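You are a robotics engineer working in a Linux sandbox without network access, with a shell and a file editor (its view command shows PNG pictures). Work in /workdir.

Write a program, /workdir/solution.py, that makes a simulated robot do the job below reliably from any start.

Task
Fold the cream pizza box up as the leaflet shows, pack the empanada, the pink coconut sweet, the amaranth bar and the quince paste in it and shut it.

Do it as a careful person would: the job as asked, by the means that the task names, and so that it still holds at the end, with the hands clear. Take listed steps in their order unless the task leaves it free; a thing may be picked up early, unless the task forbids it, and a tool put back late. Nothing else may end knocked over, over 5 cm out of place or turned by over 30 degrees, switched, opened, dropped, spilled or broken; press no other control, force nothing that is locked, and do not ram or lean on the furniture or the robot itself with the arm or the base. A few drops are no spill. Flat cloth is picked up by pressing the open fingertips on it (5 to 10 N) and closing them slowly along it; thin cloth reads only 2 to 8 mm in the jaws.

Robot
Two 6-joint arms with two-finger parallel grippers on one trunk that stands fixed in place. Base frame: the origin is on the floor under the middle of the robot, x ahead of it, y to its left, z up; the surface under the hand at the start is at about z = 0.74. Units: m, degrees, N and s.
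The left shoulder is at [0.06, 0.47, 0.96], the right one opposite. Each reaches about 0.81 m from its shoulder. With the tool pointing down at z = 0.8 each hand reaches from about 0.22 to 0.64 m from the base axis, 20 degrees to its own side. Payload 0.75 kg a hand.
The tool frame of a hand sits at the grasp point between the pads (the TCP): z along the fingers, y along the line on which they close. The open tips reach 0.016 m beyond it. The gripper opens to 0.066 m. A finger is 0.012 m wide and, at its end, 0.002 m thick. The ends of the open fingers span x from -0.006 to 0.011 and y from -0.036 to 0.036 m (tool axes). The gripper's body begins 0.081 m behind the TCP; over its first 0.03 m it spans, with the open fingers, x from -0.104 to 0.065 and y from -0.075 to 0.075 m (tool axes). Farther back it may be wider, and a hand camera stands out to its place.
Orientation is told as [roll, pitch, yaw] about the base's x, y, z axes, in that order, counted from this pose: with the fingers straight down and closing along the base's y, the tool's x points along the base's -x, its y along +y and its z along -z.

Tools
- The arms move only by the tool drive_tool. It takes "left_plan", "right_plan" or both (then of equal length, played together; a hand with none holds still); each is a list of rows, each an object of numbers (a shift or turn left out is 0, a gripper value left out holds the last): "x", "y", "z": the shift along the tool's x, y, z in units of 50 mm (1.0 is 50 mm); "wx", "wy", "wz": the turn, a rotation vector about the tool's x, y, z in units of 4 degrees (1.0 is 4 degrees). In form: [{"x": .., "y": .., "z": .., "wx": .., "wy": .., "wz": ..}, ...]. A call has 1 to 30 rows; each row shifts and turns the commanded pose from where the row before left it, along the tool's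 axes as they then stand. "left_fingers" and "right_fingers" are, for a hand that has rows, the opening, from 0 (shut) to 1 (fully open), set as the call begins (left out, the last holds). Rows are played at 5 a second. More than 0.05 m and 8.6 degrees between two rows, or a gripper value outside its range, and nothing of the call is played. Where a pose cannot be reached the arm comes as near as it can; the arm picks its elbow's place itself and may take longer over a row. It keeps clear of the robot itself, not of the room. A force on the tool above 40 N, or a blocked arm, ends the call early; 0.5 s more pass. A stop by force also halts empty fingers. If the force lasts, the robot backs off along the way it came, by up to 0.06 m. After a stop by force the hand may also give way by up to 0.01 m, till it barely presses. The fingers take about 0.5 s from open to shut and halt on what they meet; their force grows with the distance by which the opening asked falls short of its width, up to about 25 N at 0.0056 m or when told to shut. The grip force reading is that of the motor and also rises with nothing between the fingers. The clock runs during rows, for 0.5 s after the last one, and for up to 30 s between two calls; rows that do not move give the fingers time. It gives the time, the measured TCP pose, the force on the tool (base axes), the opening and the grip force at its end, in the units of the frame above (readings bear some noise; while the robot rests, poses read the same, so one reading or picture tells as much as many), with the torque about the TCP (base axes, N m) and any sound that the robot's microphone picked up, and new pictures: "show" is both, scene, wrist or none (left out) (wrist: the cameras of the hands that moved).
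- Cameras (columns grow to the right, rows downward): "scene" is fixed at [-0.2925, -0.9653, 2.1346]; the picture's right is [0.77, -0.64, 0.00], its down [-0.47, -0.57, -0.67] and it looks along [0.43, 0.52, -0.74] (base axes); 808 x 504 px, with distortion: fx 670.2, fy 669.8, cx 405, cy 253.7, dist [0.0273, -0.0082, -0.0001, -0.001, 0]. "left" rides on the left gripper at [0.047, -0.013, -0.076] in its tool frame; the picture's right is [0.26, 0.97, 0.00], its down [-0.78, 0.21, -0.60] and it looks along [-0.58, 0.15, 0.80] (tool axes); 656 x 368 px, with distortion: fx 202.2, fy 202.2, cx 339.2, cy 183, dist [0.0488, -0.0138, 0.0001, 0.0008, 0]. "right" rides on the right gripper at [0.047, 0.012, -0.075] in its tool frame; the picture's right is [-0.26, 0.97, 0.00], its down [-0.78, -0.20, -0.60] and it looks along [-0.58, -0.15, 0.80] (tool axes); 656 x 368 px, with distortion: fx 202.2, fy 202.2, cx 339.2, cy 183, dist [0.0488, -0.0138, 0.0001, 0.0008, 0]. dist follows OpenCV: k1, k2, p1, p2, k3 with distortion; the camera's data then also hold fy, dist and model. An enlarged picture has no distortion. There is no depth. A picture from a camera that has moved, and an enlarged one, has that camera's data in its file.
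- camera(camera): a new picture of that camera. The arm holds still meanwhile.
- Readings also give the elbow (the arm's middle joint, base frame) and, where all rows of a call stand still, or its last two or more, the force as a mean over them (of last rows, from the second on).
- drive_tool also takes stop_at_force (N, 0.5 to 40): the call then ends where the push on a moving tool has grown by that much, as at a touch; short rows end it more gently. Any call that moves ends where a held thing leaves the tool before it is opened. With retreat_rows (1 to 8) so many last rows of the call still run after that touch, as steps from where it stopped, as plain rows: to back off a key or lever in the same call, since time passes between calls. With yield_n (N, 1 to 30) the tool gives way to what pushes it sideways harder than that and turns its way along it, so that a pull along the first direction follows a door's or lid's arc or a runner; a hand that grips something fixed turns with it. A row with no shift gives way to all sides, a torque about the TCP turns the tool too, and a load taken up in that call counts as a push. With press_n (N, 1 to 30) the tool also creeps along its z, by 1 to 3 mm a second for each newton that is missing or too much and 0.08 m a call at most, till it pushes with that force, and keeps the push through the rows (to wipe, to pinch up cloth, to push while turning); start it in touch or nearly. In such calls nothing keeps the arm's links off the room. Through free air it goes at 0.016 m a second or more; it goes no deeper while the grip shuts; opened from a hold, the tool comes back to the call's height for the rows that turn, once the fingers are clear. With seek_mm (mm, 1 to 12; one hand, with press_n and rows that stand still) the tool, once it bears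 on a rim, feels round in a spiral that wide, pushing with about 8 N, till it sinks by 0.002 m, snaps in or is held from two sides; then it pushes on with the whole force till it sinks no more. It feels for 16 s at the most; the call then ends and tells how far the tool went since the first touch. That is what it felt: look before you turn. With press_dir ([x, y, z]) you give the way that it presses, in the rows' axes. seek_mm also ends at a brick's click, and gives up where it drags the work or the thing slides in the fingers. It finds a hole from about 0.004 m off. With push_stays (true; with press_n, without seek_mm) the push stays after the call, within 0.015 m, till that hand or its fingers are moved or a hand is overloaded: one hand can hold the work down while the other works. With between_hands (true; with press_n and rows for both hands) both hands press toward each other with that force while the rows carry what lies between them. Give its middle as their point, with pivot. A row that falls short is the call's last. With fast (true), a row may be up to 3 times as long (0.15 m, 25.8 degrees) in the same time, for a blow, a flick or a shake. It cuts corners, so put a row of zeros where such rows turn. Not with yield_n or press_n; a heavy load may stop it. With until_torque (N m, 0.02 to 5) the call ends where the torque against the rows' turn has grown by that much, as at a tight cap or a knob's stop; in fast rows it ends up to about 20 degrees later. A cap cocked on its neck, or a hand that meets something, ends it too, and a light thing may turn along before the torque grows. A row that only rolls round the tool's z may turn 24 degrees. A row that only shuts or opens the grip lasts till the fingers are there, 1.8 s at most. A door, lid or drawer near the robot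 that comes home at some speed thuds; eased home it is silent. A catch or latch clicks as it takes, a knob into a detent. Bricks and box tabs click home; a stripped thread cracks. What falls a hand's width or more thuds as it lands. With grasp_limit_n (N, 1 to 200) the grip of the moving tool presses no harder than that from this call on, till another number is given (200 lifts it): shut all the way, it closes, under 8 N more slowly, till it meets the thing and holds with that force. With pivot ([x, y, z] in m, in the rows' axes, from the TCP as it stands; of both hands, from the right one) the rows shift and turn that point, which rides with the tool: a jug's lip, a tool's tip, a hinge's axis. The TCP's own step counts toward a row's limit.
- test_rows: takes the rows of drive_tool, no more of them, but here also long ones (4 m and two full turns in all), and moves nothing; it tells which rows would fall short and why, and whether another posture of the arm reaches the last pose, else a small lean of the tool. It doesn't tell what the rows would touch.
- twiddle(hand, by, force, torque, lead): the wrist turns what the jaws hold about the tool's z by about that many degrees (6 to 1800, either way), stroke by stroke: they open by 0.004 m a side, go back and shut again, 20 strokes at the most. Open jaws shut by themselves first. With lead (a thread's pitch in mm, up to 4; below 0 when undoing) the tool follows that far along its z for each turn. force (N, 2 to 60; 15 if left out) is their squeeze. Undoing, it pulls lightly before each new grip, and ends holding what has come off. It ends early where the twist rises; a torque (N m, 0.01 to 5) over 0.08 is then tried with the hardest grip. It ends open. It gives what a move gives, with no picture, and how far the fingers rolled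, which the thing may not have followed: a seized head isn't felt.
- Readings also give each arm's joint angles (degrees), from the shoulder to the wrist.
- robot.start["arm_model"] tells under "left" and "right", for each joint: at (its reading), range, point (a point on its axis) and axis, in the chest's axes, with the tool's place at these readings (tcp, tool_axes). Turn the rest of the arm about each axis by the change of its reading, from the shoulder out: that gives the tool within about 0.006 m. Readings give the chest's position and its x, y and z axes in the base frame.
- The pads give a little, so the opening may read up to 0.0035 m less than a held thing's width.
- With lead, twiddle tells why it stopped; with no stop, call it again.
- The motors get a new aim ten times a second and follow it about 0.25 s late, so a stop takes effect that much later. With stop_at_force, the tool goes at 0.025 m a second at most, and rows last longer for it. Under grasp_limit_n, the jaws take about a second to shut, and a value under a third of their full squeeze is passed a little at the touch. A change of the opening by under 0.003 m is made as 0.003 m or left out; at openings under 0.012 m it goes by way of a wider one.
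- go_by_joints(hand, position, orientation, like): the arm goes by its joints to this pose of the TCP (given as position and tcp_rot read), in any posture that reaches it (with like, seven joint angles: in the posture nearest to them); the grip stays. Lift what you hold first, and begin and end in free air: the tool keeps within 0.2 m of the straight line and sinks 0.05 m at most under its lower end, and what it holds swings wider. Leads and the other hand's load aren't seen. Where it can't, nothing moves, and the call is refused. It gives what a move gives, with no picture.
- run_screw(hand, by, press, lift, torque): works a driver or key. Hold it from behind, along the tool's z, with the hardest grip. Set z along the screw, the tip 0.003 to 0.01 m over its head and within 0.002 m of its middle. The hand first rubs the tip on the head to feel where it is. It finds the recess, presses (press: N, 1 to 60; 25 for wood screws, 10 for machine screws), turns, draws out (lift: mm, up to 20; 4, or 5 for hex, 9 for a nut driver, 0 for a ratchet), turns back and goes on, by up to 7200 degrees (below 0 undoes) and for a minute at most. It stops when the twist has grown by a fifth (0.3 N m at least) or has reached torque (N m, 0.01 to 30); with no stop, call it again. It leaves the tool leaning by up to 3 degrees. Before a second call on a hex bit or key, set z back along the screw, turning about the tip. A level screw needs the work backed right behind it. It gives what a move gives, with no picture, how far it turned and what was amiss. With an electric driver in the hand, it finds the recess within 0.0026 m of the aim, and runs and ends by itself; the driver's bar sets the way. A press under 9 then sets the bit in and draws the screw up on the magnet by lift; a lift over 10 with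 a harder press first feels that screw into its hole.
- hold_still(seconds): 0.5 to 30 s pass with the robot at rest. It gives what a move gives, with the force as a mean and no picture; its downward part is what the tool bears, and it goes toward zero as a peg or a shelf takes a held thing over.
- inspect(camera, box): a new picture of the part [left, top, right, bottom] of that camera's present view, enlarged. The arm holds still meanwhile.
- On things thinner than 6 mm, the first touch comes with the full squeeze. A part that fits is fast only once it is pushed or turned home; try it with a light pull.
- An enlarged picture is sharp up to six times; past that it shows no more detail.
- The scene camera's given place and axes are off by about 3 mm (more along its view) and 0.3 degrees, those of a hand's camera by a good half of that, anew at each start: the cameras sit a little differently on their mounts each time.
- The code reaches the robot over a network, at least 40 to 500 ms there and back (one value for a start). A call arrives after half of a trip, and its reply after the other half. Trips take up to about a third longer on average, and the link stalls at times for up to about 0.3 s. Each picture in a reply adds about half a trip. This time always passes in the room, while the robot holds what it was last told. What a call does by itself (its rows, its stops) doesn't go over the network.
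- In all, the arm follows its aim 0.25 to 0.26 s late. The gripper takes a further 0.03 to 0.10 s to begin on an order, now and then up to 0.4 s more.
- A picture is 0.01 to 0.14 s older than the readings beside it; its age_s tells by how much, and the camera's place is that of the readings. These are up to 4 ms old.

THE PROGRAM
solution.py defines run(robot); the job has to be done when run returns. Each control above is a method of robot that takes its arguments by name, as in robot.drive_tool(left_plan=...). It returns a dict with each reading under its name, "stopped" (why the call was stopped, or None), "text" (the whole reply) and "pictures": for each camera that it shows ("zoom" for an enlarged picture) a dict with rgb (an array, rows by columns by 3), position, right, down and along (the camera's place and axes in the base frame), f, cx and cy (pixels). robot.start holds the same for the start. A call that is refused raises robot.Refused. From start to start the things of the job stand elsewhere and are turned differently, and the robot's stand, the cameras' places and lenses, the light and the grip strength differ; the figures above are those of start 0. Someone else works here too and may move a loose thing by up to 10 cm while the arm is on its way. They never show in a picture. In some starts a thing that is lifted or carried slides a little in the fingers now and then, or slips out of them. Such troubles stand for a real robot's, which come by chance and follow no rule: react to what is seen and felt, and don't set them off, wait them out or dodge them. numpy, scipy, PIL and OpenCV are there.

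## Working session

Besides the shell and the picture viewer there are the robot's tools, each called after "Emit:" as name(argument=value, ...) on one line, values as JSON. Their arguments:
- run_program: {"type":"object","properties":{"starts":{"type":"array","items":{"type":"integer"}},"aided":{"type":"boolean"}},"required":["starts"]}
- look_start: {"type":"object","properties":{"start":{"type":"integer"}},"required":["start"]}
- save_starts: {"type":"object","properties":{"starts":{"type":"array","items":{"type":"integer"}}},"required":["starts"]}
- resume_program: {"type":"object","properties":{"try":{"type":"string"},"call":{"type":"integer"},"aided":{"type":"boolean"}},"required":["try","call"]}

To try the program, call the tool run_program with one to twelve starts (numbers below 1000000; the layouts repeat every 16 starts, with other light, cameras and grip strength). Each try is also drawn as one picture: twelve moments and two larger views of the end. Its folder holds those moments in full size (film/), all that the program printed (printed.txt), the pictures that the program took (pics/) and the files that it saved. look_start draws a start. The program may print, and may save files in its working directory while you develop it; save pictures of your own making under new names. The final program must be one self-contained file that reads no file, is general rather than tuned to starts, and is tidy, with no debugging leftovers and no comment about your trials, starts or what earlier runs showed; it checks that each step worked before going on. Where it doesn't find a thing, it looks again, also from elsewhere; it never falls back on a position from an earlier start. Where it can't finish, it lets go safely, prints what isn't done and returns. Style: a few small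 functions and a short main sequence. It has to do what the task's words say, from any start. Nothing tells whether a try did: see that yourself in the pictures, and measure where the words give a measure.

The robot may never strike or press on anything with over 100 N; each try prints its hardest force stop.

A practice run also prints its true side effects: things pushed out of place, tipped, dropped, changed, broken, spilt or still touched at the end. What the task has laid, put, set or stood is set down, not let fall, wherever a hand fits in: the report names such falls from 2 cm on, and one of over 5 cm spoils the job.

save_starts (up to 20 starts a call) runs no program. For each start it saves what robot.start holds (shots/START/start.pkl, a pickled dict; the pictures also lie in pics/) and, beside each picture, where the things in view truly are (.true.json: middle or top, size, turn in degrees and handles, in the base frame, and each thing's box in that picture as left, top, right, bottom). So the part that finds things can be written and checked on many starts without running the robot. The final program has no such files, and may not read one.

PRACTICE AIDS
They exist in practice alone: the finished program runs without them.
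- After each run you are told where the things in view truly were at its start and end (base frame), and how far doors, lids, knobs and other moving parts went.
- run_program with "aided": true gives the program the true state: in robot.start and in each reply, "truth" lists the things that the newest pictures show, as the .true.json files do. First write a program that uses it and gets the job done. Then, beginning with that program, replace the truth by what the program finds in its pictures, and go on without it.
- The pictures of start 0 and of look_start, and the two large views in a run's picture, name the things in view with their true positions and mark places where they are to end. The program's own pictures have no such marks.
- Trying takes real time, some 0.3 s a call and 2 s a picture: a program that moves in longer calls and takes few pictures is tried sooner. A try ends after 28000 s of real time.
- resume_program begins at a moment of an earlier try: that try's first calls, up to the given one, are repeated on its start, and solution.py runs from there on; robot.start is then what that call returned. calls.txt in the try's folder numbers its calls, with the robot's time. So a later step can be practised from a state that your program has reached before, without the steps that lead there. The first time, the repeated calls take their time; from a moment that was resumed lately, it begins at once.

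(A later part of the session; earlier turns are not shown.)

Emit:
run_program(starts=[0,1,2,3,4,5,6,7], aided=true)

```text
start 0: the program ran to its end; ended at 763 s after 486 calls; force stops 0; side effects: none; picture: runs/089_start0/film.png
truly, at the start (base frame, m): cream pizza box middle [0.457, 0.025, 0.741], turned -22.0 degrees; empanada middle [0.49, -0.38, 0.759], turned -95.0 degrees; cream pizza box inside top [0.458, 0.026, 0.743], turned -22.0 degrees; pink coconut sweet middle [0.404, -0.38, 0.759], turned 175.0 degrees; amaranth bar middle [0.413, -0.277, 0.758], turned -99.0 degrees; quince paste middle [0.497, -0.278, 0.758], turned -91.0 degrees; cream pizza box left front ear middle [0.317, -0.039, 0.741], turned to -0.0 degrees (shut 90.0, open 0.0); cream pizza box left side middle [0.359, 0.065, 0.741], turned to 0.0 degrees (shut 90.0, open 0.0); cream pizza box front wall middle [0.415, -0.078, 0.741], turned to -0.0 degrees (shut 90.0, open 0.0); cream pizza box wall top middle [0.404, -0.104, 0.741], turned to -0.0 degrees (shut 90.0, open 0.0); cream pizza box inner wall middle [0.394, -0.129, 0.741], turned to 0.0 degrees (shut 90.0, open 0.0); cream pizza box left back ear middle [0.402, 0.167, 0.741], turned to 0.0 degrees (shut 90.0, open 0.0); sweets board middle [0.45, -0.329, 0.744], turned 175.0 degrees; cream pizza box right front ear middle [0.513, -0.12, 0.741], turned to -0.0 degrees (shut 90.0, open 0.0); cream pizza box back wall middle [0.5, 0.128, 0.741], turned to -0.0 degrees (shut 90.0, open 0.0); cream pizza box right side middle [0.556, -0.016, 0.741], turned to 0.0 degrees (shut 90.0, open 0.0)
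truly, at the end (base frame, m): cream pizza box middle [0.41, 0.132, 0.742], turned -1.0 degrees; empanada middle [0.499, -0.359, 0.759], turned -72.0 degrees; cream pizza box inside top [0.41, 0.134, 0.743], turned -1.0 degrees; pink coconut sweet middle [0.541, -0.441, 0.762], turned -98.0 degrees; amaranth bar middle [0.406, -0.271, 0.758], turned -98.0 degrees; quince paste middle [0.495, -0.274, 0.758], turned -92.0 degrees; sweets board middle [0.453, -0.328, 0.744], turned 175.0 degrees; cream pizza box left lid wing middle [0.318, 0.354, 0.742], turned to 0.1 degrees (shut 90.0, open 0.0); cream pizza box left back ear middle [0.306, 0.245, 0.742], turned to 0.0 degrees (shut 90.0, open 0.0); cream pizza box lid middle [0.414, 0.349, 0.741], turned to 0.0 degrees (shut 90.0, open 0.0); cream pizza box back wall middle [0.412, 0.243, 0.741], turned to -0.0 degrees (shut 90.0, open 0.0); cream pizza box inner wall middle [0.407, -0.034, 0.742], turned to 0.0 degrees (shut 90.0, open 0.0); cream pizza box left side middle [0.304, 0.134, 0.742], turned to 0.0 degrees (shut 90.0, open 0.0); cream pizza box wall top middle [0.408, -0.007, 0.742], turned to 0.0 degrees (shut 90.0, open 0.0); cream pizza box lid flap middle [0.415, 0.451, 0.742], turned to 0.0 degrees (shut 90.0, open 0.0); cream pizza box right lid wing middle [0.51, 0.351, 0.742], turned to 0.1 degrees (shut 90.0, open 0.0)
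truly, parts that move: cream pizza box left front ear turns from 90 (shut) to 0 (open) degrees: -0 at the start, -0 to -0 on the way, 0 at the end; cream pizza box left side turns from 90 (shut) to 0 (open) degrees: 0 at the start, 0 to 0 on the way, 0 at the end; cream pizza box front wall turns from 90 (shut) to 0 (open) degrees: -0 at the start, -0 to -0 on the way, 0 at the end; cream pizza box wall top turns from 90 (shut) to 0 (open) degrees: -0 at the start, -0 to -0 on the way, 0 at the end; cream pizza box inner wall turns from 90 (shut) to 0 (open) degrees: 0 at the start, 0 to 0 on the way, 0 at the end; cream pizza box left back ear turns from 90 (shut) to 0 (open) degrees: 0 at the start, 0 to 0 on the way, 0 at the end; cream pizza box right front ear turns from 90 (shut) to 0 (open) degrees: -0 at the start, -0 to -0 on the way, 0 at the end; cream pizza box back wall turns from 90 (shut) to 0 (open) degrees: -0 at the start, -0 to -0 on the way, -0 at the end

start 1: the program ran to its end; ended at 497 s after 293 calls; force stops 0; side effects: pink coconut sweet was let fall 3 cm into its place; picture: runs/089_start1/film.png
truly, at the start (base frame, m): cream pizza box middle [0.428, 0.063, 0.741], turned 1.0 degrees; empanada middle [0.444, -0.359, 0.759], turned -163.0 degrees; cream pizza box inside top [0.428, 0.065, 0.743], turned 1.0 degrees; pink coconut sweet middle [0.413, -0.279, 0.759], turned 107.0 degrees; amaranth bar middle [0.512, -0.249, 0.758], turned -167.0 degrees; quince paste middle [0.542, -0.328, 0.758], turned -159.0 degrees; cream pizza box left side middle [0.322, 0.062, 0.741], turned to 0.0 degrees (shut 90.0, open 0.0); sweets board middle [0.478, -0.303, 0.744], turned 107.0 degrees; cream pizza box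 left front ear middle [0.323, -0.05, 0.741], turned to -0.0 degrees (shut 90.0, open 0.0); cream pizza box front wall middle [0.429, -0.048, 0.741], turned to -0.0 degrees (shut 90.0, open 0.0); cream pizza box wall top middle [0.429, -0.076, 0.741], turned to -0.0 degrees (shut 90.0, open 0.0); cream pizza box left back ear middle [0.321, 0.173, 0.741], turned to 0.0 degrees (shut 90.0, open 0.0); cream pizza box back wall middle [0.427, 0.175, 0.741], turned to -0.0 degrees (shut 90.0, open 0.0); cream pizza box inner wall middle [0.43, -0.103, 0.741], turned to 0.0 degrees (shut 90.0, open 0.0); cream pizza box right side middle [0.534, 0.065, 0.741], turned to 0.0 degrees (shut 90.0, open 0.0); cream pizza box right front ear middle [0.535, -0.048, 0.741], turned to -0.0 degrees (shut 90.0, open 0.0)
truly, at the end (base frame, m): cream pizza box middle [0.399, 0.119, 0.742], turned 0.0 degrees; empanada middle [0.445, -0.36, 0.759], turned -164.0 degrees; cream pizza box inside top [0.399, 0.121, 0.743], turned 0.0 degrees; pink coconut sweet middle [0.525, -0.291, 0.759], turned 106.0 degrees; amaranth bar middle [0.506, -0.252, 0.758], turned -168.0 degrees; quince paste middle [0.546, -0.332, 0.758], turned -161.0 degrees; sweets board middle [0.479, -0.303, 0.744], turned 106.0 degrees; cream pizza box left lid wing middle [0.303, 0.34, 0.742], turned to 0.0 degrees (shut 90.0, open 0.0); cream pizza box left back ear middle [0.293, 0.23, 0.742], turned to 0.0 degrees (shut 90.0, open 0.0); cream pizza box lid middle [0.399, 0.337, 0.741], turned to 0.0 degrees (shut 90.0, open 0.0); cream pizza box back wall middle [0.399, 0.231, 0.741], turned to -0.0 degrees (shut 90.0, open 0.0); cream pizza box lid flap middle [0.4, 0.438, 0.741], turned to 0.0 degrees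 (shut 90.0, open 0.0); cream pizza box left side middle [0.293, 0.12, 0.742], turned to 0.0 degrees (shut 90.0, open 0.0); cream pizza box right lid wing middle [0.495, 0.34, 0.742], turned to 0.0 degrees (shut 90.0, open 0.0); cream pizza box right back ear middle [0.505, 0.23, 0.742], turned to 0.0 degrees (shut 90.0, open 0.0); cream pizza box inner wall middle [0.399, -0.047, 0.742], turned to 0.0 degrees (shut 90.0, open 0.0)
truly, parts that move: cream pizza box left side turns from 90 (shut) to 0 (open) degrees: 0 at the start, 0 to 0 on the way, 0 at the end; cream pizza box left front ear turns from 90 (shut) to 0 (open) degrees: -0 at the start, -0 to -0 on the way, 0 at the end; cream pizza box front wall turns from 90 (shut) to 0 (open) degrees: -0 at the start, -0 to 0.1 on the way, 0 at the end; cream pizza box wall top turns from 90 (shut) to 0 (open) degrees: -0 at the start, -0 to -0 on the way, 0 at the end; cream pizza box left back ear turns from 90 (shut) to 0 (open) degrees: 0 at the start, 0 to 0 on the way, 0 at the end; cream pizza box back wall turns from 90 (shut) to 0 (open) degrees: -0 at the start, -0 to -0 on the way, -0 at the end; cream pizza box inner wall turns from 90 (shut) to 0 (open) degrees: 0 at the start, 0 to 0 on the way, 0 at the end; cream pizza box right side turns from 90 (shut) to 0 (open) degrees: 0 at the start, 0 to 0.1 on the way, 0.1 at the end

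start 2: the program ran to its end; ended at 668 s after 438 calls; force stops 0; side effects: sweet quince broken; picture: runs/089_start2/film.png
truly, at the start (base frame, m): cream pizza box middle [0.419, 0.199, 0.741], turned -2.0 degrees; empanada middle [0.506, -0.229, 0.759], turned 39.0 degrees; cream pizza box inside top [0.419, 0.2, 0.743], turned -2.0 degrees; pink coconut sweet middle [0.566, -0.292, 0.759], turned -51.0 degrees; amaranth bar middle [0.486, -0.357, 0.758], turned 35.0 degrees; quince paste middle [0.428, -0.296, 0.758], turned 43.0 degrees; cream pizza box left front ear middle [0.309, 0.09, 0.741], turned to -0.0 degrees (shut 90.0, open 0.0); cream pizza box wall top middle [0.414, 0.06, 0.741], turned to -0.0 degrees (shut 90.0, open 0.0); cream pizza box inner wall middle [0.413, 0.032, 0.741], turned to 0.0 degrees (shut 90.0, open 0.0); cream pizza box front wall middle [0.415, 0.088, 0.741], turned to -0.0 degrees (shut 90.0, open 0.0); sweets board middle [0.497, -0.294, 0.744], turned -51.0 degrees; cream pizza box left side middle [0.313, 0.203, 0.741], turned to 0.0 degrees (shut 90.0, open 0.0); cream pizza box right front ear middle [0.521, 0.083, 0.741], turned to -0.0 degrees (shut 90.0, open 0.0); cream pizza box right side middle [0.525, 0.195, 0.741], turned to 0.0 degrees (shut 90.0, open 0.0); cream pizza box left back ear middle [0.317, 0.313, 0.741], turned to 0.0 degrees (shut 90.0, open 0.0); cream pizza box back wall middle [0.423, 0.31, 0.741], turned to -0.0 degrees (shut 90.0, open 0.0)
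truly, at the end (base frame, m): cream pizza box middle [0.411, 0.134, 0.742], turned 1.0 degrees; empanada middle [0.505, -0.228, 0.759], turned 41.0 degrees; cream pizza box inside top [0.411, 0.136, 0.743], turned 1.0 degrees; pink coconut sweet middle [0.566, -0.292, 0.759], turned -62.0 degrees; amaranth bar middle [0.477, -0.365, 0.758], turned 36.0 degrees; quince paste middle [0.402, -0.271, 0.755], turned 18.0 degrees; sweets board middle [0.498, -0.294, 0.744], turned -51.0 degrees; cream pizza box left lid wing middle [0.31, 0.352, 0.742], turned to 0.0 degrees (shut 90.0, open 0.0); cream pizza box inner wall middle [0.414, -0.033, 0.742], turned to 0.0 degrees (shut 90.0, open 0.0); cream pizza box left back ear middle [0.302, 0.243, 0.742], turned to 0.0 degrees (shut 90.0, open 0.0); cream pizza box lid middle [0.406, 0.351, 0.741], turned to 0.0 degrees (shut 90.0, open 0.0); cream pizza box back wall middle [0.408, 0.245, 0.741], turned to 0.0 degrees (shut 90.0, open 0.0); cream pizza box wall top middle [0.414, -0.005, 0.741], turned to 0.0 degrees (shut 90.0, open 0.0); cream pizza box lid flap middle [0.404, 0.453, 0.742], turned to 0.0 degrees (shut 90.0, open 0.0); cream pizza box left side middle [0.304, 0.132, 0.742], turned to 0.0 degrees (shut 90.0, open 0.0); cream pizza box front wall middle [0.413, 0.023, 0.742], turned to -0.0 degrees (shut 90.0, open 0.0)
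truly, parts that move: cream pizza box left front ear turns from 90 (shut) to 0 (open) degrees: -0 at the start, -0 to -0 on the way, 0 at the end; cream pizza box wall top turns from 90 (shut) to 0 (open) degrees: -0 at the start, -0 to -0 on the way, 0 at the end; cream pizza box inner wall turns from 90 (shut) to 0 (open) degrees: 0 at the start, 0 to 0 on the way, 0 at the end; cream pizza box front wall turns from 90 (shut) to 0 (open) degrees: -0 at the start, -0 to -0 on the way, -0 at the end; cream pizza box left side turns from 90 (shut) to 0 (open) degrees: 0 at the start, 0 to 0 on the way, 0 at the end; cream pizza box right front ear turns from 90 (shut) to 0 (open) degrees: -0 at the start, -0 to -0 on the way, 0 at the end; cream pizza box right side turns from 90 (shut) to 0 (open) degrees: 0 at the start, 0 to 0 on the way, 0 at the end; cream pizza box left back ear turns from 90 (shut) to 0 (open) degrees: 0 at the start, 0 to 0 on the way, 0 at the end

start 3: the program ran to its end; ended at 654 s after 413 calls; force stops 0; side effects: none; picture: runs/089_start3/film.png
truly, at the start (base frame, m): cream pizza box middle [0.431, 0.072, 0.741], turned 29.0 degrees; empanada middle [0.427, -0.345, 0.759], turned -157.0 degrees; cream pizza box inside top [0.43, 0.074, 0.743], turned 29.0 degrees; pink coconut sweet middle [0.387, -0.268, 0.759], turned 113.0 degrees; amaranth bar middle [0.482, -0.228, 0.758], turned -161.0 degrees; quince paste middle [0.521, -0.303, 0.758], turned -153.0 degrees; cream pizza box left side middle [0.338, 0.021, 0.741], turned to 0.0 degrees (shut 90.0, open 0.0); cream pizza box left back ear middle [0.285, 0.118, 0.741], turned to 0.0 degrees (shut 90.0, open 0.0); cream pizza box back wall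 middle [0.377, 0.17, 0.741], turned to -0.0 degrees (shut 90.0, open 0.0); cream pizza box left front ear middle [0.393, -0.078, 0.741], turned to -0.0 degrees (shut 90.0, open 0.0); cream pizza box front wall middle [0.485, -0.025, 0.741], turned to -0.0 degrees (shut 90.0, open 0.0); cream pizza box wall top middle [0.498, -0.05, 0.741], turned to -0.0 degrees (shut 90.0, open 0.0); cream pizza box right side middle [0.524, 0.124, 0.741], turned to 0.0 degrees (shut 90.0, open 0.0); cream pizza box left lid wing middle [0.24, 0.219, 0.741], turned to 0.0 degrees (shut 90.0, open 0.0); cream pizza box right back ear middle [0.47, 0.22, 0.741], turned to 0.0 degrees (shut 90.0, open 0.0); sweets board middle [0.454, -0.285, 0.744], turned 113.0 degrees
truly, at the end (base frame, m): cream pizza box middle [0.397, 0.124, 0.742], turned 1.0 degrees; empanada middle [0.426, -0.348, 0.759], turned -162.0 degrees; cream pizza box inside top [0.397, 0.126, 0.743], turned 1.0 degrees; pink coconut sweet middle [0.395, -0.262, 0.759], turned 109.0 degrees; amaranth bar middle [0.482, -0.227, 0.758], turned -160.0 degrees; quince paste middle [0.527, -0.301, 0.758], turned -156.0 degrees; sweets board middle [0.459, -0.283, 0.744], turned 112.0 degrees; cream pizza box left lid wing middle [0.299, 0.344, 0.742], turned to 0.1 degrees (shut 90.0, open 0.0); cream pizza box left back ear middle [0.29, 0.234, 0.742], turned to 0.0 degrees (shut 90.0, open 0.0); cream pizza box lid middle [0.395, 0.341, 0.741], turned to 0.0 degrees (shut 90.0, open 0.0); cream pizza box back wall middle [0.396, 0.235, 0.741], turned to -0.0 degrees (shut 90.0, open 0.0); cream pizza box inner wall middle [0.399, -0.042, 0.742], turned to 0.0 degrees (shut 90.0, open 0.0); cream pizza box lid flap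 middle [0.394, 0.443, 0.742], turned to 0.0 degrees (shut 90.0, open 0.0); cream pizza box left side middle [0.291, 0.123, 0.742], turned to 0.0 degrees (shut 90.0, open 0.0); cream pizza box right lid wing middle [0.491, 0.346, 0.742], turned to 0.1 degrees (shut 90.0, open 0.0); cream pizza box right back ear middle [0.502, 0.236, 0.742], turned to 0.1 degrees (shut 90.0, open 0.0)
truly, parts that move: cream pizza box left side turns from 90 (shut) to 0 (open) degrees: 0 at the start, 0 to 0 on the way, 0 at the end; cream pizza box left back ear turns from 90 (shut) to 0 (open) degrees: 0 at the start, 0 to 0 on the way, 0 at the end; cream pizza box back wall turns from 90 (shut) to 0 (open) degrees: -0 at the start, -0 to -0 on the way, -0 at the end; cream pizza box left front ear turns from 90 (shut) to 0 (open) degrees: -0 at the start, -0 to -0 on the way, 0 at the end; cream pizza box front wall turns from 90 (shut) to 0 (open) degrees: -0 at the start, -0 to -0 on the way, 0 at the end; cream pizza box wall top turns from 90 (shut) to 0 (open) degrees: -0 at the start, -0 to -0 on the way, 0 at the end; cream pizza box right side turns from 90 (shut) to 0 (open) degrees: 0 at the start, 0 to 0 on the way, 0 at the end; cream pizza box left lid wing turns from 90 (shut) to 0 (open) degrees: 0 at the start, 0 to 0.1 on the way, 0.1 at the end

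start 4: the program ran to its end; ended at 550 s after 328 calls; force stops 0; side effects: none; picture: runs/089_start4/film.png
truly, at the start (base frame, m): cream pizza box middle [0.463, 0.035, 0.741], turned 4.0 degrees; empanada middle [0.485, -0.31, 0.759], turned -37.0 degrees; cream pizza box inside top [0.463, 0.037, 0.743], turned 4.0 degrees; pink coconut sweet middle [0.439, -0.384, 0.759], turned -127.0 degrees; amaranth bar middle [0.357, -0.323, 0.758], turned -41.0 degrees; quince paste middle [0.401, -0.251, 0.758], turned -33.0 degrees; sweets board middle [0.42, -0.317, 0.744], turned -127.0 degrees; cream pizza box left side middle [0.357, 0.027, 0.741], turned to 0.0 degrees (shut 90.0, open 0.0); cream pizza box left front ear middle [0.365, -0.085, 0.741], turned to -0.0 degrees (shut 90.0, open 0.0); cream pizza box left back ear middle [0.349, 0.138, 0.741], turned to 0.0 degrees (shut 90.0, open 0.0); cream pizza box inner wall middle [0.475, -0.131, 0.741], turned to 0.0 degrees (shut 90.0, open 0.0); cream pizza box front wall middle [0.471, -0.076, 0.741], turned to -0.0 degrees (shut 90.0, open 0.0); cream pizza box back wall middle [0.455, 0.146, 0.741], turned to -0.0 degrees (shut 90.0, open 0.0); cream pizza box wall top middle [0.473, -0.104, 0.741], turned to -0.0 degrees (shut 90.0, open 0.0); cream pizza box left lid wing middle [0.351, 0.248, 0.741], turned to 0.0 degrees (shut 90.0, open 0.0); cream pizza box right side middle [0.569, 0.043, 0.741], turned to 0.0 degrees (shut 90.0, open 0.0)
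truly, at the end (base frame, m): cream pizza box middle [0.4, 0.121, 0.742], turned 2.0 degrees; empanada middle [0.486, -0.312, 0.759], turned -36.0 degrees; cream pizza box inside top [0.4, 0.122, 0.743], turned 2.0 degrees; pink coconut sweet middle [0.441, -0.379, 0.759], turned -136.0 degrees; amaranth bar middle [0.361, -0.322, 0.758], turned -40.0 degrees; quince paste middle [0.408, -0.248, 0.758], turned -32.0 degrees; sweets board middle [0.424, -0.314, 0.744], turned -126.0 degrees; cream pizza box inner wall middle [0.405, -0.046, 0.742], turned to -0.0 degrees (shut 90.0, open 0.0); cream pizza box wall top middle [0.404, -0.018, 0.742], turned to 0.0 degrees (shut 90.0, open 0.0); cream pizza box left lid wing middle [0.298, 0.338, 0.742], turned to 0.0 degrees (shut 90.0, open 0.0); cream pizza box left back ear middle [0.291, 0.228, 0.742], turned to 0.1 degrees (shut 90.0, open 0.0); cream pizza box lid middle [0.394, 0.338, 0.741], turned to -0.0 degrees (shut 90.0, open 0.0); cream pizza box front wall middle [0.403, 0.009, 0.742], turned to 0.1 degrees (shut 90.0, open 0.0); cream pizza box back wall middle [0.397, 0.232, 0.742], turned to 0.0 degrees (shut 90.0, open 0.0); cream pizza box left front ear middle [0.297, 0.005, 0.742], turned to 0.0 degrees (shut 90.0, open 0.0); cream pizza box right front ear middle [0.509, 0.011, 0.742], turned to 0.0 degrees (shut 90.0, open 0.0)
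truly, parts that move: cream pizza box left side turns from 90 (shut) to 0 (open) degrees: 0 at the start, 0 to 0.1 on the way, 0.1 at the end; cream pizza box left front ear turns from 90 (shut) to 0 (open) degrees: -0 at the start, -0 to -0 on the way, 0 at the end; cream pizza box left back ear turns from 90 (shut) to 0 (open) degrees: 0 at the start, 0 to 0.1 on the way, 0.1 at the end; cream pizza box inner wall turns from 90 (shut) to 0 (open) degrees: 0 at the start, 0 to 0 on the way, -0 at the end; cream pizza box front wall turns from 90 (shut) to 0 (open) degrees: -0 at the start, -0 to 0.1 on the way, 0.1 at the end; cream pizza box back wall turns from 90 (shut) to 0 (open) degrees: -0 at the start, -0 to -0 on the way, 0 at the end; cream pizza box wall top turns from 90 (shut) to 0 (open) degrees: -0 at the start, -0 to -0 on the way, 0 at the end; cream pizza box left lid wing turns from 90 (shut) to 0 (open) degrees: 0 at the start, 0 to 0 on the way, 0 at the end

start 5: the program ran to its end; ended at 547 s after 371 calls; force stops 0; side effects: sweet quince broken; picture: runs/089_start5/film.png
truly, at the start (base frame, m): cream pizza box middle [0.449, 0.079, 0.741], turned 15.0 degrees; empanada middle [0.457, -0.247, 0.759], turned 40.0 degrees; cream pizza box inside top [0.449, 0.081, 0.743], turned 15.0 degrees; pink coconut sweet middle [0.517, -0.309, 0.759], turned -50.0 degrees; amaranth bar middle [0.438, -0.375, 0.758], turned 36.0 degrees; quince paste middle [0.379, -0.314, 0.758], turned 44.0 degrees; sweets board middle [0.448, -0.312, 0.744], turned -50.0 degrees; cream pizza box left side middle [0.347, 0.051, 0.741], turned to 0.0 degrees (shut 90.0, open 0.0); cream pizza box left back ear middle [0.318,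 0.158, 0.741], turned to 0.0 degrees (shut 90.0, open 0.0); cream pizza box left front ear middle [0.377, -0.057, 0.741], turned to -0.0 degrees (shut 90.0, open 0.0); cream pizza box back wall middle [0.42, 0.186, 0.741], turned to -0.0 degrees (shut 90.0, open 0.0); cream pizza box inner wall middle [0.493, -0.082, 0.741], turned to 0.0 degrees (shut 90.0, open 0.0); cream pizza box front wall middle [0.479, -0.028, 0.741], turned to -0.0 degrees (shut 90.0, open 0.0); cream pizza box left lid wing middle [0.298, 0.266, 0.741], turned to 0.0 degrees (shut 90.0, open 0.0); cream pizza box wall top middle [0.486, -0.055, 0.741], turned to -0.0 degrees (shut 90.0, open 0.0); cream pizza box lid middle [0.392, 0.289, 0.741], turned to 0.0 degrees (shut 90.0, open 0.0)
truly, at the end (base frame, m): cream pizza box middle [0.404, 0.127, 0.742], turned 2.0 degrees; empanada middle [0.459, -0.239, 0.759], turned 42.0 degrees; cream pizza box inside top [0.404, 0.129, 0.743], turned 2.0 degrees; pink coconut sweet middle [0.516, -0.305, 0.759], turned -62.0 degrees; amaranth bar middle [0.452, -0.386, 0.758], turned 10.0 degrees; quince paste middle [0.379, -0.301, 0.754], turned 45.0 degrees; sweets board middle [0.451, -0.309, 0.744], turned -51.0 degrees; cream pizza box left lid wing middle [0.3, 0.344, 0.742], turned to 0.0 degrees (shut 90.0, open 0.0); cream pizza box left back ear middle [0.294, 0.234, 0.742], turned to 0.0 degrees (shut 90.0, open 0.0); cream pizza box lid middle [0.396, 0.345, 0.741], turned to 0.0 degrees (shut 90.0, open 0.0); cream pizza box back wall middle [0.4, 0.239, 0.742], turned to -0.0 degrees (shut 90.0, open 0.0); cream pizza box inner wall middle [0.41, -0.039, 0.742], turned to 0.0 degrees (shut 90.0, open 0.0); cream pizza box lid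 flap middle [0.392, 0.446, 0.742], turned to 0.0 degrees (shut 90.0, open 0.0); cream pizza box left side middle [0.298, 0.123, 0.742], turned to 0.0 degrees (shut 90.0, open 0.0); cream pizza box wall top middle [0.409, -0.012, 0.742], turned to 0.0 degrees (shut 90.0, open 0.0); cream pizza box right lid wing middle [0.492, 0.351, 0.742], turned to 0.0 degrees (shut 90.0, open 0.0)
truly, parts that move: cream pizza box left side turns from 90 (shut) to 0 (open) degrees: 0 at the start, 0 to 0 on the way, 0 at the end; cream pizza box left back ear turns from 90 (shut) to 0 (open) degrees: 0 at the start, 0 to 0 on the way, 0 at the end; cream pizza box left front ear turns from 90 (shut) to 0 (open) degrees: -0 at the start, -0 to -0 on the way, 0 at the end; cream pizza box back wall turns from 90 (shut) to 0 (open) degrees: -0 at the start, -0 to -0 on the way, -0 at the end; cream pizza box inner wall turns from 90 (shut) to 0 (open) degrees: 0 at the start, 0 to 0 on the way, 0 at the end; cream pizza box front wall turns from 90 (shut) to 0 (open) degrees: -0 at the start, -0 to -0 on the way, 0 at the end; cream pizza box left lid wing turns from 90 (shut) to 0 (open) degrees: 0 at the start, 0 to 0 on the way, 0 at the end; cream pizza box wall top turns from 90 (shut) to 0 (open) degrees: -0 at the start, -0 to -0 on the way, 0 at the end

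start 6: the program ran to its end; ended at 818 s after 386 calls; force stops 0; side effects: sweet quince broken; picture: runs/089_start6/film.png
truly, at the start (base frame, m): cream pizza box middle [0.402, 0.051, 0.741], turned 5.0 degrees; empanada middle [0.54, -0.337, 0.759], turned -75.0 degrees; cream pizza box inside top [0.402, 0.053, 0.743], turned 5.0 degrees; pink coconut sweet middle [0.458, -0.366, 0.759], turned -165.0 degrees; amaranth bar middle [0.431, -0.267, 0.758], turned -79.0 degrees; quince paste middle [0.51, -0.238, 0.758], turned -71.0 degrees; cream pizza box left side middle [0.296, 0.042, 0.741], turned to 0.0 degrees (shut 90.0, open 0.0); cream pizza box left front ear middle [0.306, -0.07, 0.741], turned to -0.0 degrees (shut 90.0, open 0.0); cream pizza box front wall middle [0.412, -0.06, 0.741], turned to -0.0 degrees (shut 90.0, open 0.0); cream pizza box wall top middle [0.414, -0.088, 0.741], turned to -0.0 degrees (shut 90.0, open 0.0); cream pizza box inner wall middle [0.417, -0.115, 0.741], turned to 0.0 degrees (shut 90.0, open 0.0); sweets board middle [0.484, -0.302, 0.744], turned -165.0 degrees; cream pizza box left back ear middle [0.287, 0.152, 0.741], turned to 0.0 degrees (shut 90.0, open 0.0); cream pizza box back wall middle [0.392, 0.162, 0.741], turned to -0.0 degrees (shut 90.0, open 0.0); cream pizza box right side middle [0.508, 0.06, 0.741], turned to 0.0 degrees (shut 90.0, open 0.0); cream pizza box right front ear middle [0.517, -0.052, 0.741], turned to -0.0 degrees (shut 90.0, open 0.0)
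truly, at the end (base frame, m): cream pizza box middle [0.391, 0.119, 0.742], turned 0.0 degrees; empanada middle [0.548, -0.332, 0.759], turned 32.0 degrees; cream pizza box inside top [0.391, 0.121, 0.743], turned 0.0 degrees; pink coconut sweet middle [0.452, -0.367, 0.759], turned -171.0 degrees; amaranth bar middle [0.432, -0.268, 0.758], turned -77.0 degrees; quince paste middle [0.509, -0.236, 0.753], turned -68.0 degrees; sweets board middle [0.487, -0.3, 0.744], turned -164.0 degrees; cream pizza box inner wall middle [0.391, -0.048, 0.742], turned to 0.0 degrees (shut 90.0, open 0.0); cream pizza box left lid wing middle [0.294, 0.339, 0.742], turned to 0.0 degrees (shut 90.0, open 0.0); cream pizza box left back ear middle [0.284, 0.229, 0.742], turned to 0.0 degrees (shut 90.0, open 0.0); cream pizza box right front ear middle [0.497, 0.007, 0.742], turned to 0.0 degrees (shut 90.0, open 0.0); cream pizza box lid middle [0.39, 0.336, 0.741], turned to 0.0 degrees (shut 90.0, open 0.0); cream pizza box wall top middle [0.391, -0.02, 0.742], turned to 0.0 degrees (shut 90.0, open 0.0); cream pizza box back wall middle [0.39, 0.23, 0.741], turned to -0.0 degrees (shut 90.0, open 0.0); cream pizza box front wall middle [0.391, 0.008, 0.742], turned to 0.0 degrees (shut 90.0, open 0.0); cream pizza box lid flap middle [0.389, 0.438, 0.741], turned to -0.0 degrees (shut 90.0, open 0.0)
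truly, parts that move: cream pizza box left side turns from 90 (shut) to 0 (open) degrees: 0 at the start, 0 to 0 on the way, 0 at the end; cream pizza box left front ear turns from 90 (shut) to 0 (open) degrees: -0 at the start, -0 to -0 on the way, 0 at the end; cream pizza box front wall turns from 90 (shut) to 0 (open) degrees: -0 at the start, -0 to -0 on the way, 0 at the end; cream pizza box wall top turns from 90 (shut) to 0 (open) degrees: -0 at the start, -0 to -0 on the way, 0 at the end; cream pizza box inner wall turns from 90 (shut) to 0 (open) degrees: 0 at the start, 0 to 0 on the way, 0 at the end; cream pizza box left back ear turns from 90 (shut) to 0 (open) degrees: 0 at the start, 0 to 0 on the way, 0 at the end; cream pizza box back wall turns from 90 (shut) to 0 (open) degrees: -0 at the start, -0 to -0 on the way, -0 at the end; cream pizza box right side turns from 90 (shut) to 0 (open) degrees: 0 at the start, 0 to 0 on the way, 0 at the end

start 7: the program ran to its end; ended at 610 s after 373 calls; force stops 1, the hardest at 41 N; side effects: sweet pie broken; picture: runs/089_start7/film.png
truly, at the start (base frame, m): cream pizza box middle [0.465, 0.104, 0.741], turned 1.0 degrees; empanada middle [0.337, -0.304, 0.759], turned -177.0 degrees; cream pizza box inside top [0.465, 0.106, 0.743], turned 1.0 degrees; pink coconut sweet middle [0.326, -0.218, 0.759], turned 93.0 degrees; amaranth bar middle [0.429, -0.213, 0.758], turned 179.0 degrees; quince paste middle [0.44, -0.296, 0.758], turned -173.0 degrees; cream pizza box left front ear middle [0.362, -0.011, 0.741], turned to -0.0 degrees (shut 90.0, open 0.0); cream pizza box left side middle [0.359, 0.102, 0.741], turned to 0.0 degrees (shut 90.0, open 0.0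); cream pizza box front wall middle [0.468, -0.007, 0.741], turned to -0.0 degrees (shut 90.0, open 0.0); cream pizza box wall top middle [0.469, -0.035, 0.741], turned to -0.0 degrees (shut 90.0, open 0.0); cream pizza box inner wall middle [0.469, -0.062, 0.741], turned to 0.0 degrees (shut 90.0, open 0.0); cream pizza box left back ear middle [0.356, 0.212, 0.741], turned to 0.0 degrees (shut 90.0, open 0.0); cream pizza box right front ear middle [0.574, -0.005, 0.741], turned to -0.0 degrees (shut 90.0, open 0.0); cream pizza box back wall middle [0.462, 0.216, 0.741], turned to -0.0 degrees (shut 90.0, open 0.0); cream pizza box right side middle [0.571, 0.107, 0.741], turned to 0.0 degrees (shut 90.0, open 0.0); sweets board middle [0.383, -0.257, 0.744], turned 93.0 degrees
truly, at the end (base frame, m): cream pizza box middle [0.401, 0.124, 0.742], turned 0.0 degrees; empanada middle [0.347, -0.298, 0.754], turned -175.0 degrees; cream pizza box inside top [0.401, 0.125, 0.743], turned 0.0 degrees; pink coconut sweet middle [0.283, -0.26, 0.757], turned 91.0 degrees; amaranth bar middle [0.413, -0.208, 0.758], turned 179.0 degrees; quince paste middle [0.45, -0.298, 0.758], turned -176.0 degrees; sweets board middle [0.39, -0.252, 0.744], turned 92.0 degrees; cream pizza box left lid wing middle [0.305, 0.344, 0.742], turned to 0.0 degrees (shut 90.0, open 0.0); cream pizza box left back ear middle [0.295, 0.235, 0.742], turned to 0.0 degrees (shut 90.0, open 0.0); cream pizza box lid middle [0.401, 0.341, 0.741], turned to 0.0 degrees (shut 90.0, open 0.0); cream pizza box back wall middle [0.401, 0.235, 0.742], turned to -0.0 degrees (shut 90.0, open 0.0); cream pizza box inner wall middle [0.401, -0.043, 0.742], turned to -0.0 degrees (shut 90.0, open 0.0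); cream pizza box lid flap middle [0.402, 0.442, 0.741], turned to 0.0 degrees (shut 90.0, open 0.0); cream pizza box wall top middle [0.401, -0.015, 0.742], turned to 0.0 degrees (shut 90.0, open 0.0); cream pizza box left side middle [0.295, 0.124, 0.742], turned to 0.0 degrees (shut 90.0, open 0.0); cream pizza box right lid wing middle [0.497, 0.344, 0.742], turned to 0.0 degrees (shut 90.0, open 0.0)
truly, parts that move: cream pizza box left front ear turns from 90 (shut) to 0 (open) degrees: -0 at the start, -0 to -0 on the way, 0 at the end; cream pizza box left side turns from 90 (shut) to 0 (open) degrees: 0 at the start, 0 to 0 on the way, 0 at the end; cream pizza box front wall turns from 90 (shut) to 0 (open) degrees: -0 at the start, -0 to 0.1 on the way, 0 at the end; cream pizza box wall top turns from 90 (shut) to 0 (open) degrees: -0 at the start, -0 to -0 on the way, 0 at the end; cream pizza box inner wall turns from 90 (shut) to 0 (open) degrees: 0 at the start, 0 to 0 on the way, -0 at the end; cream pizza box left back ear turns from 90 (shut) to 0 (open) degrees: 0 at the start, 0 to 0 on the way, 0 at the end; cream pizza box right front ear turns from 90 (shut) to 0 (open) degrees: -0 at the start, -0 to -0 on the way, 0 at the end; cream pizza box back wall turns from 90 (shut) to 0 (open) degrees: -0 at the start, -0 to -0 on the way, -0 at the end
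```

```bash
cd /workdir && for s in 0 1 2 3 4 5 6 7; do echo "== $s"; grep -E "DROP|ROOM|GOOD|FAILED|SKIP|BLOCKED|width|STOP|MISHAP" runs/089_start$s/log.txt | python3 -c "
import sys,re
k='';prev={}
for l in sys.stdin:
    l=l.rstrip()
    d=dict(re.findall(r'(\w+)\(([^)]*)\)',l))
    if not d: print(l.strip()[:24],end='; '); continue
    head=l[:l.index('empa(')].strip()
    num=lambda s:list(map(int,re.findall(r'-?\d+',s)))
    ch=[n+'('+v+')' for n,v in d.items() if n not in prev or max(abs(a-b) for a,b in zip(num(v),num(prev[n])))>2]
    print(('\n' if head.startswith('DROP') else '')+head,*ch,end='; '); prev=d
print()"; done
```

```text
== 0
width 35.2 z 15.4; 
DROP empa at amar empa(451,-256,9 y-95 t37) amar(413,-277,-1 y-99 t0) pink(404,-380,0 y175 t0) quin(497,-278,-1 y-91 t0) board(450,-329); BLOCKED; ROOM empa(457,-227,0 y-99 t13) amar(411,-273,-1 y-98 t0); width 35.0 z 15.4; GOOD empa(490,-378,0 y-94 t0); width 34.7 z 15.4; 
DROP amar at empa amar(455,-354,8 y-94 t36); BLOCKED; ROOM amar(459,-320,-1 y-95 t0); width 34.7 z 15.4; GOOD amar(407,-271,-1 y-95 t0); width 44.5 z 14.3; 
DROP pink at empa pink(487,-410,20 y174 t0); BLOCKED; ROOM empa(519,-375,0 y-76 t0) pink(530,-403,20 y-165 t0); BLOCKED; ROOM empa(482,-372,0 y-89 t0) pink(471,-400,20 y-173 t0); BLOCKED; ROOM empa(522,-370,0 y-77 t0) pink(531,-401,20 y-170 t0); BLOCKED; ROOM empa(485,-369,0 y-89 t0) pink(474,-402,20 y-175 t0); BLOCKED; ROOM empa(464,-364,0 y-99 t0) pink(447,-395,20 y175 t0); BLOCKED; ROOM empa(498,-358,0 y-71 t0) pink(541,-441,3 y-98 t112); FAILED the pink coconut sweet is not in the box; width 30.4 z 14.3; 
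DROP quin at empa quin(454,-351,9 y-84 t38); BLOCKED; ROOM quin(447,-317,-1 y-76 t0); width 30.4 z 14.3; GOOD amar(406,-271,-1 y-98 t0) quin(495,-274,-1 y-92 t0); 
== 1
width 35.4 z 15.4; 
DROP empa at amar empa(537,-283,8 y-164 t31) amar(512,-249,-1 y-167 t0) pink(413,-279,0 y107 t0) quin(543,-328,-1 y-159 t0) board(478,-303); BLOCKED; ROOM empa(484,-296,0 y175 t0); BLOCKED; ROOM empa(450,-297,0 y179 t0) pink(388,-278,0 y106 t0) quin(545,-331,-1 y-160 t0); width 36.0 z 14.5; GOOD empa(444,-360,0 y-164 t0); width 34.6 z 15.4; 
DROP amar at pink amar(385,-318,-1 y-176 t0); BLOCKED; ROOM amar(341,-320,-5 y-176 t7); width 34.8 z 9.1; GOOD amar(506,-252,-1 y-168 t0); width 44.4 z 14.3; 
DROP pink at amar pink(524,-292,0 y106 t0); FAILED the right hand cannot reach there; BLOCKED; SKIP quince paste; 
== 2
width 35.0 z 15.4; 
DROP empa at amar empa(455,-327,0 y39 t0) amar(486,-357,-1 y35 t0) pink(566,-293,0 y-51 t0) quin(427,-296,-1 y43 t0) board(497,-294); BLOCKED; ROOM empa(407,-356,-1 y25 t11); width 36.1 z 15.4; GOOD empa(505,-229,0 y40 t0); width 34.8 z 15.4; 
DROP amar at quin amar(475,-316,-1 y35 t0); BLOCKED; ROOM; BLOCKED; ROOM; BLOCKED; ROOM amar(494,-305,-1 y33 t0); width 34.3 z 14.5; GOOD amar(485,-359,-1 y33 t0); width 45.1 z 14.3; 
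DROP pink at amar pink(485,-312,9 y-50 t29); BLOCKED; ROOM amar(476,-365,-1 y37 t0) pink(441,-316,0 y-55 t0) quin(413,-286,-3 y44 t0); BLOCKED; ROOM pink(384,-324,-2 y-61 t22) quin(400,-274,-3 y18 t0); BLOCKED; ROOM pink(355,-324,-9 y-62 t0); width 44.9 z 6.0; GOOD pink(566,-292,0 y-62 t0); width 31.2 z 14.3; 
DROP quin at empa quin(523,-266,-4 y39 t0); BLOCKED; ROOM quin(494,-298,-4 y45 t0); width 29.5 z 14.3; GOOD quin(402,-271,-4 y18 t0); 
== 3
width 35.0 z 15.4; 
DROP empa at pink empa(405,-305,0 y-156 t0) amar(482,-228,-1 y-161 t0) pink(387,-268,0 y113 t0) quin(521,-303,-1 y-153 t0) board(454,-285); BLOCKED; ROOM empa(360,-328,-1 y-151 t12); width 34.7 z 9.1; GOOD empa(424,-346,0 y-156 t0) quin(523,-300,-1 y-153 t0); width 34.7 z 15.4; 
DROP amar at pink amar(358,-233,0 y-157 t15); BLOCKED; ROOM amar(320,-233,-5 y-157 t17); width 35.0 z 9.1; GOOD amar(481,-227,-1 y-159 t0) pink(393,-264,0 y111 t0); width 44.9 z 14.3; 
DROP pink at empa pink(410,-306,0 y111 t0); BLOCKED; ROOM; BLOCKED; ROOM empa(426,-348,0 y-162 t0) pink(370,-304,0 y109 t0); width 45.5 z 13.5; GOOD pink(395,-262,0 y109 t0); width 30.0 z 14.3; 
DROP quin at amar quin(513,-258,-1 y-156 t0); BLOCKED; ROOM quin(554,-240,-1 y-156 t20); width 31.4 z 14.3; GOOD quin(527,-301,-1 y-156 t0); 
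== 4
width 35.3 z 15.4; 
DROP empa at amar empa(365,-275,0 y-36 t0) amar(357,-323,-1 y-41 t0) pink(440,-384,0 y-127 t0) quin(401,-251,-1 y-33 t0) board(420,-317); BLOCKED; ROOM empa(341,-247,-1 y-43 t12); width 36.0 z 15.4; GOOD empa(486,-312,0 y-37 t0); width 34.7 z 15.4; 
DROP amar at pink amar(397,-414,-3 y-37 t25); BLOCKED; ROOM amar(375,-407,-5 y-36 t17) pink(443,-383,0 y-126 t0); width 34.7 z 15.4; GOOD amar(361,-322,-1 y-40 t0) board(424,-314); width 45.2 z 14.3; 
DROP pink at empa pink(563,-356,-8 y-137 t175); width 44.9 z 7.4; GOOD pink(441,-379,0 y-136 t180); width 30.4 z 14.3; 
DROP quin at empa quin(526,-270,-4 y-33 t19); width 32.0 z 14.3; GOOD empa(486,-312,0 y-36 t0) quin(408,-248,-1 y-32 t0); 
== 5
width 35.3 z 15.4; 
DROP empa at amar empa(425,-329,0 y40 t0) amar(438,-375,-1 y36 t0) pink(517,-309,0 y-50 t0) quin(379,-314,-1 y44 t0) board(448,-312); BLOCKED; ROOM empa(451,-300,0 y50 t0); width 35.5 z 15.4; GOOD empa(456,-242,0 y41 t0); width 34.7 z 15.4; 
DROP amar at quin amar(393,-355,-1 y37 t0); BLOCKED; ROOM amar(365,-380,-2 y37 t12) quin(381,-314,-5 y43 t0); width 34.9 z 9.1; GOOD empa(460,-239,0 y41 t0) amar(439,-373,-1 y36 t0) pink(521,-307,0 y-51 t0) quin(384,-312,-5 y42 t0) board(451,-309); width 45.2 z 14.3; 
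DROP pink at amar pink(428,-339,10 y-50 t34); BLOCKED; ROOM amar(460,-385,-1 y11 t0) pink(497,-340,9 y-57 t28) quin(380,-304,-5 y37 t0); width 44.6 z 14.3; GOOD amar(452,-386,-1 y10 t0) pink(516,-305,0 y-62 t0); width 31.0 z 14.3; 
DROP quin at pink quin(487,-268,-5 y45 t0); BLOCKED; ROOM quin(443,-313,-5 y44 t0); width 31.0 z 14.3; GOOD quin(379,-301,-5 y45 t0); 
== 6
width 35.5 z 15.4; 
DROP empa at pink empa(504,-377,0 y-75 t0) amar(431,-267,-1 y-79 t0) pink(458,-366,0 y-165 t0) quin(510,-238,-1 y-71 t0) board(484,-302); BLOCKED; ROOM empa(516,-401,-1 y-69 t12); width 35.4 z 15.4; GOOD empa(545,-333,0 y30 t0); width 35.0 z 15.4; 
DROP amar at empa amar(501,-362,9 y-78 t42); BLOCKED; ROOM amar(505,-407,-2 y-82 t12) pink(455,-367,0 y-167 t0); width 34.7 z 9.1; GOOD amar(431,-269,-1 y-76 t0); width 45.1 z 14.3; 
DROP pink at quin pink(496,-281,11 y-172 t35); width 45.1 z 14.3; GOOD pink(452,-367,0 y-171 t0) quin(514,-235,-6 y-70 t4); STOP take stopped in row; width 0.0 z 14.3; 
DROP quin at amar quin(510,-237,-6 y-69 t4); STOP take stopped in row; width 0.0 z 14.3; STOP take stopped in row; width 0.0 z 14.3; STOP take stopped in row; width 0.0 z 13.5; width 30.8 z 13.5; GOOD; 
== 7
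width 34.8 z 15.4; 
DROP empa at amar empa(422,-250,8 y-179 t33) amar(429,-213,-1 y179 t0) pink(326,-218,0 y93 t0) quin(440,-296,-1 y-173 t0) board(383,-257); BLOCKED; ROOM empa(381,-248,0 y160 t0); BLOCKED; ROOM empa(359,-242,0 y163 t0) pink(303,-211,0 y88 t0) quin(443,-300,-1 y-172 t0); width 34.8 z 14.5; GOOD empa(341,-303,0 y-176 t0); width 34.8 z 15.4; 
DROP amar at pink amar(277,-255,-2 y179 t14); BLOCKED; ROOM amar(265,-255,-5 y180 t15) pink(306,-206,0 y88 t0); width 34.3 z 15.4; GOOD empa(344,-300,0 y-177 t0) amar(411,-211,-1 y180 t0) pink(328,-192,0 y103 t0) board(388,-253); width 45.0 z 14.3; 
DROP pink at empa pink(331,-263,10 y105 t34); STOP feel_down stopped i; FAILED the right hand was stopped empa(347,-298,-5 y-175 t0) pink(332,-264,6 y104 t15); width 30.4 z 14.3; 
DROP quin at amar quin(405,-244,-1 y179 t0); BLOCKED; ROOM pink(283,-260,-1 y91 t22) quin(332,-244,-1 y180 t0); width 30.9 z 14.3; GOOD quin(450,-298,-1 y-176 t0); 
```

```bash
cd /workdir && grep -A12 "DROP pink" runs/089_start1/log.txt | cut -c1-200; grep -n "hover" runs/089_start1/trace.txt | tail -8 | cut -c1-160; ls runs/089_start1/pics | tail -22 | tr '\n' ' '; ls runs/089_start1/data | tail -8; cat fv2.py | head -30
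```

```text
DROP pink at amar empa(445,-360,0 y-164 t0) amar(506,-252,-1 y-168 t0) pink(524,-292,0 y106 t0) quin(546,-332,-1 y-161 t0) board(479,-303)
32 hover pink 0.46 None [ 128 -410    9] 106
33 hover pink 0.49 None [ 128 -410    9] 106
34 hover pink 0.00 None [ 125 -411    9] 106
35 hover pink 0.14 None [ 128 -410    9] 106
FAILED the right hand cannot reach there empa(445,-360,0 y-164 t0) amar(506,-252,-1 y-168 t0) pink(524,-292,0 y106 t0) quin(546,-332,-1 y-161 t0) board(479,-303)
  BLOCKED
SKIP quince paste
MARK fold_sides 496.9 [399. 119.] 0  23:49
188: 421.6 hover:1296 r8 +[-13,-365,69.1] -[-13,-431,69.1] w66.0 g0 F[0,2,4] |F|5/1  
203: 445.2 hover:1288 r1 +[122,-379,113.1] -[123,-444,112.9] w65.6 g0 F[0,-0,-6] |F|6/1  
204: 447.9 hover:1288 r10 +[-46,-383,210.2] -[-46,-448,209.9] w65.6 g0 F[10,7,-2] |F|12/1  
205: 450.9 hover:1288 r8 +[74,-380,191.2] -[75,-445,190.8] w65.6 g0 F[-11,-5,-2] |F|12/1  
206: 457.0 hover:1288 r22 +[-32,-324,172.0] -[33,-324,171.8] w65.6 g0 F[11,7,-2] |F|14/1  
207: 464.6 hover:1288 r30 +[-36,-359,200.9] -[-78,-410,198.1] w65.6 g0 F[10,6,-1] |F|12/0  
214: 484.7 hover:1288 r22 +[-46,-381,211.5] -[-45,-447,211.4] w65.6 g0 F[-6,-6,-4] |F|10/3  
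215: 488.9 hover:1296 r12 +[131,-421,67.2] -[153,-482,66.8] w65.6 g0 F[-9,-2,3] |F|10/3  
295_scene.json 295_scene.png 299_scene.json 299_scene.png 302_right.json 302_right.png 304_right.json 304_right.png 306_right.json 306_right.png 308_right.json 308_right.png 309_scene.json 309_scene.png 317_right.json 317_right.png 319_right.json 319_right.png 325_scene.json 325_scene.png 327_zoom.json 327_zoom.png 030_food.pkl
031_food.pkl
032_food.pkl
033_food.pkl
034_food.pkl
035_food.pkl
036_food.pkl
037_food.pkl
"""fv2.py RUNS: true/false food scores with new gains"""
exec(open('/workdir/vt.py').read()); exec(open('/workdir/src/7_food.py').read())
from collections import defaultdict
from multiprocessing import Pool
def false_score(v,food,near,reach,R):
    c=v.clear.copy(); pts=np.vstack([v.project(apply(R,np.insert(food.top*1.15,2,z,axis=1))) for z in (0,21)])
    if (apply(inv(v.T),R[:3,3])[2]>25): cv2.fillConvexPoly(v.clear,cv2.convexHull(pts.clip(-3000,3000).astype(np.int32)),0)
    s=spot(v,food,near,reach); v.clear=c; return s
def one(r):
    fs=sorted(glob.glob(r+'/data/*cal.pkl')); out=[]
    if len(fs)<2: return out
    d=pickle.load(open(fs[-1],'rb')); g=white_balance([View(*v[0]) for v in d['views']])
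    for f in sorted(glob.glob(r+'/data/*food.pkl')):
        d=pickle.load(open(f,'rb')); food=[x for x in FOODS if x.name==d['food']][0]; t=d['truth'].get(food.name)
        if t is None: continue
        R=d['G']@pose([1000*t['centre'][0],1000*t['centre'][1],1000*t['foot_top_z'][0]],turn(Z,t['yaw'])); p,_,C,m=d['views'][-1][0]; v=View(p,g,C,m); near=np.r_[d['near'],749][:3]
        inreach=np.abs(R[:2,3]-near[:2]).max()<d['reach']; px=v.project(R[:3,3]+14*Z); vis=v.sample(v.clear,v.project(apply(R,np.insert(food.top*.7,2,20,axis=1)))[None]).mean()
        ts,T=spot(v,food,np.r_[R[:2,3],near[2]],10); fsx,F=false_score(v,food,near,d['reach'],R)
        out.append((r.split('/')[3][:3]+r.split('start')[1]+':'+f.split('/')[-1][:3],d['tag']+('0' if d['reach']>200 else ''),food.name[:4],ts if inreach and vis>.9 else np.nan,fsx,np.linalg.norm((T-R)[:2,3])))
    return out
if __name__=='__main__':
    runs=[r for a in sys.argv[1:] for r in sorted(glob.glob(f'/workdir/runs/{a}*'))]
    rows=sum(Pool(2).map(one,runs),[]); G=defaultdict(list)
    for r in rows: G[r[2],r[1]].append(r)
    for k in sorted(G):
        t=sorted([r for r in G[k] if r[3]==r[3]],key=lambda r:r[3]); f=sorted(G[k],key=lambda r:-r[4])
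        print(*k,len(t),'true',*['%.2f(%s)'%(r[3],r[0]) for r in t[:2]],'med %.2f'%np.median([r[3] for r in t] or [0]),'| false',*['%.2f(%s)'%(r[4],r[0]) for r in f[:2]],'err %.1f'%np.percentile([r[5] for r in t] or [0],90))
```

```bash
cd /workdir && cat > tmp/sh.py <<'E'
import cv2, numpy as np, sys
d='runs/%s/pics/'%sys.argv[1]; ims=[]
for n in sys.argv[2:]:
    im=cv2.resize(cv2.imread(d+n+'.png'),(656,368)); cv2.putText(im,n,(5,20),0,0.6,(0,0,255),2); ims.append(im)
while len(ims)%2: ims.append(0*ims[0])
cv2.imwrite('tmp/sh.png',np.vstack([np.hstack(ims[i:i+2]) for i in range(0,len(ims),2)]))
E
python3 tmp/sh.py 089_start1 302_right 304_right 306_right 308_right
```

```text
(no output)
```

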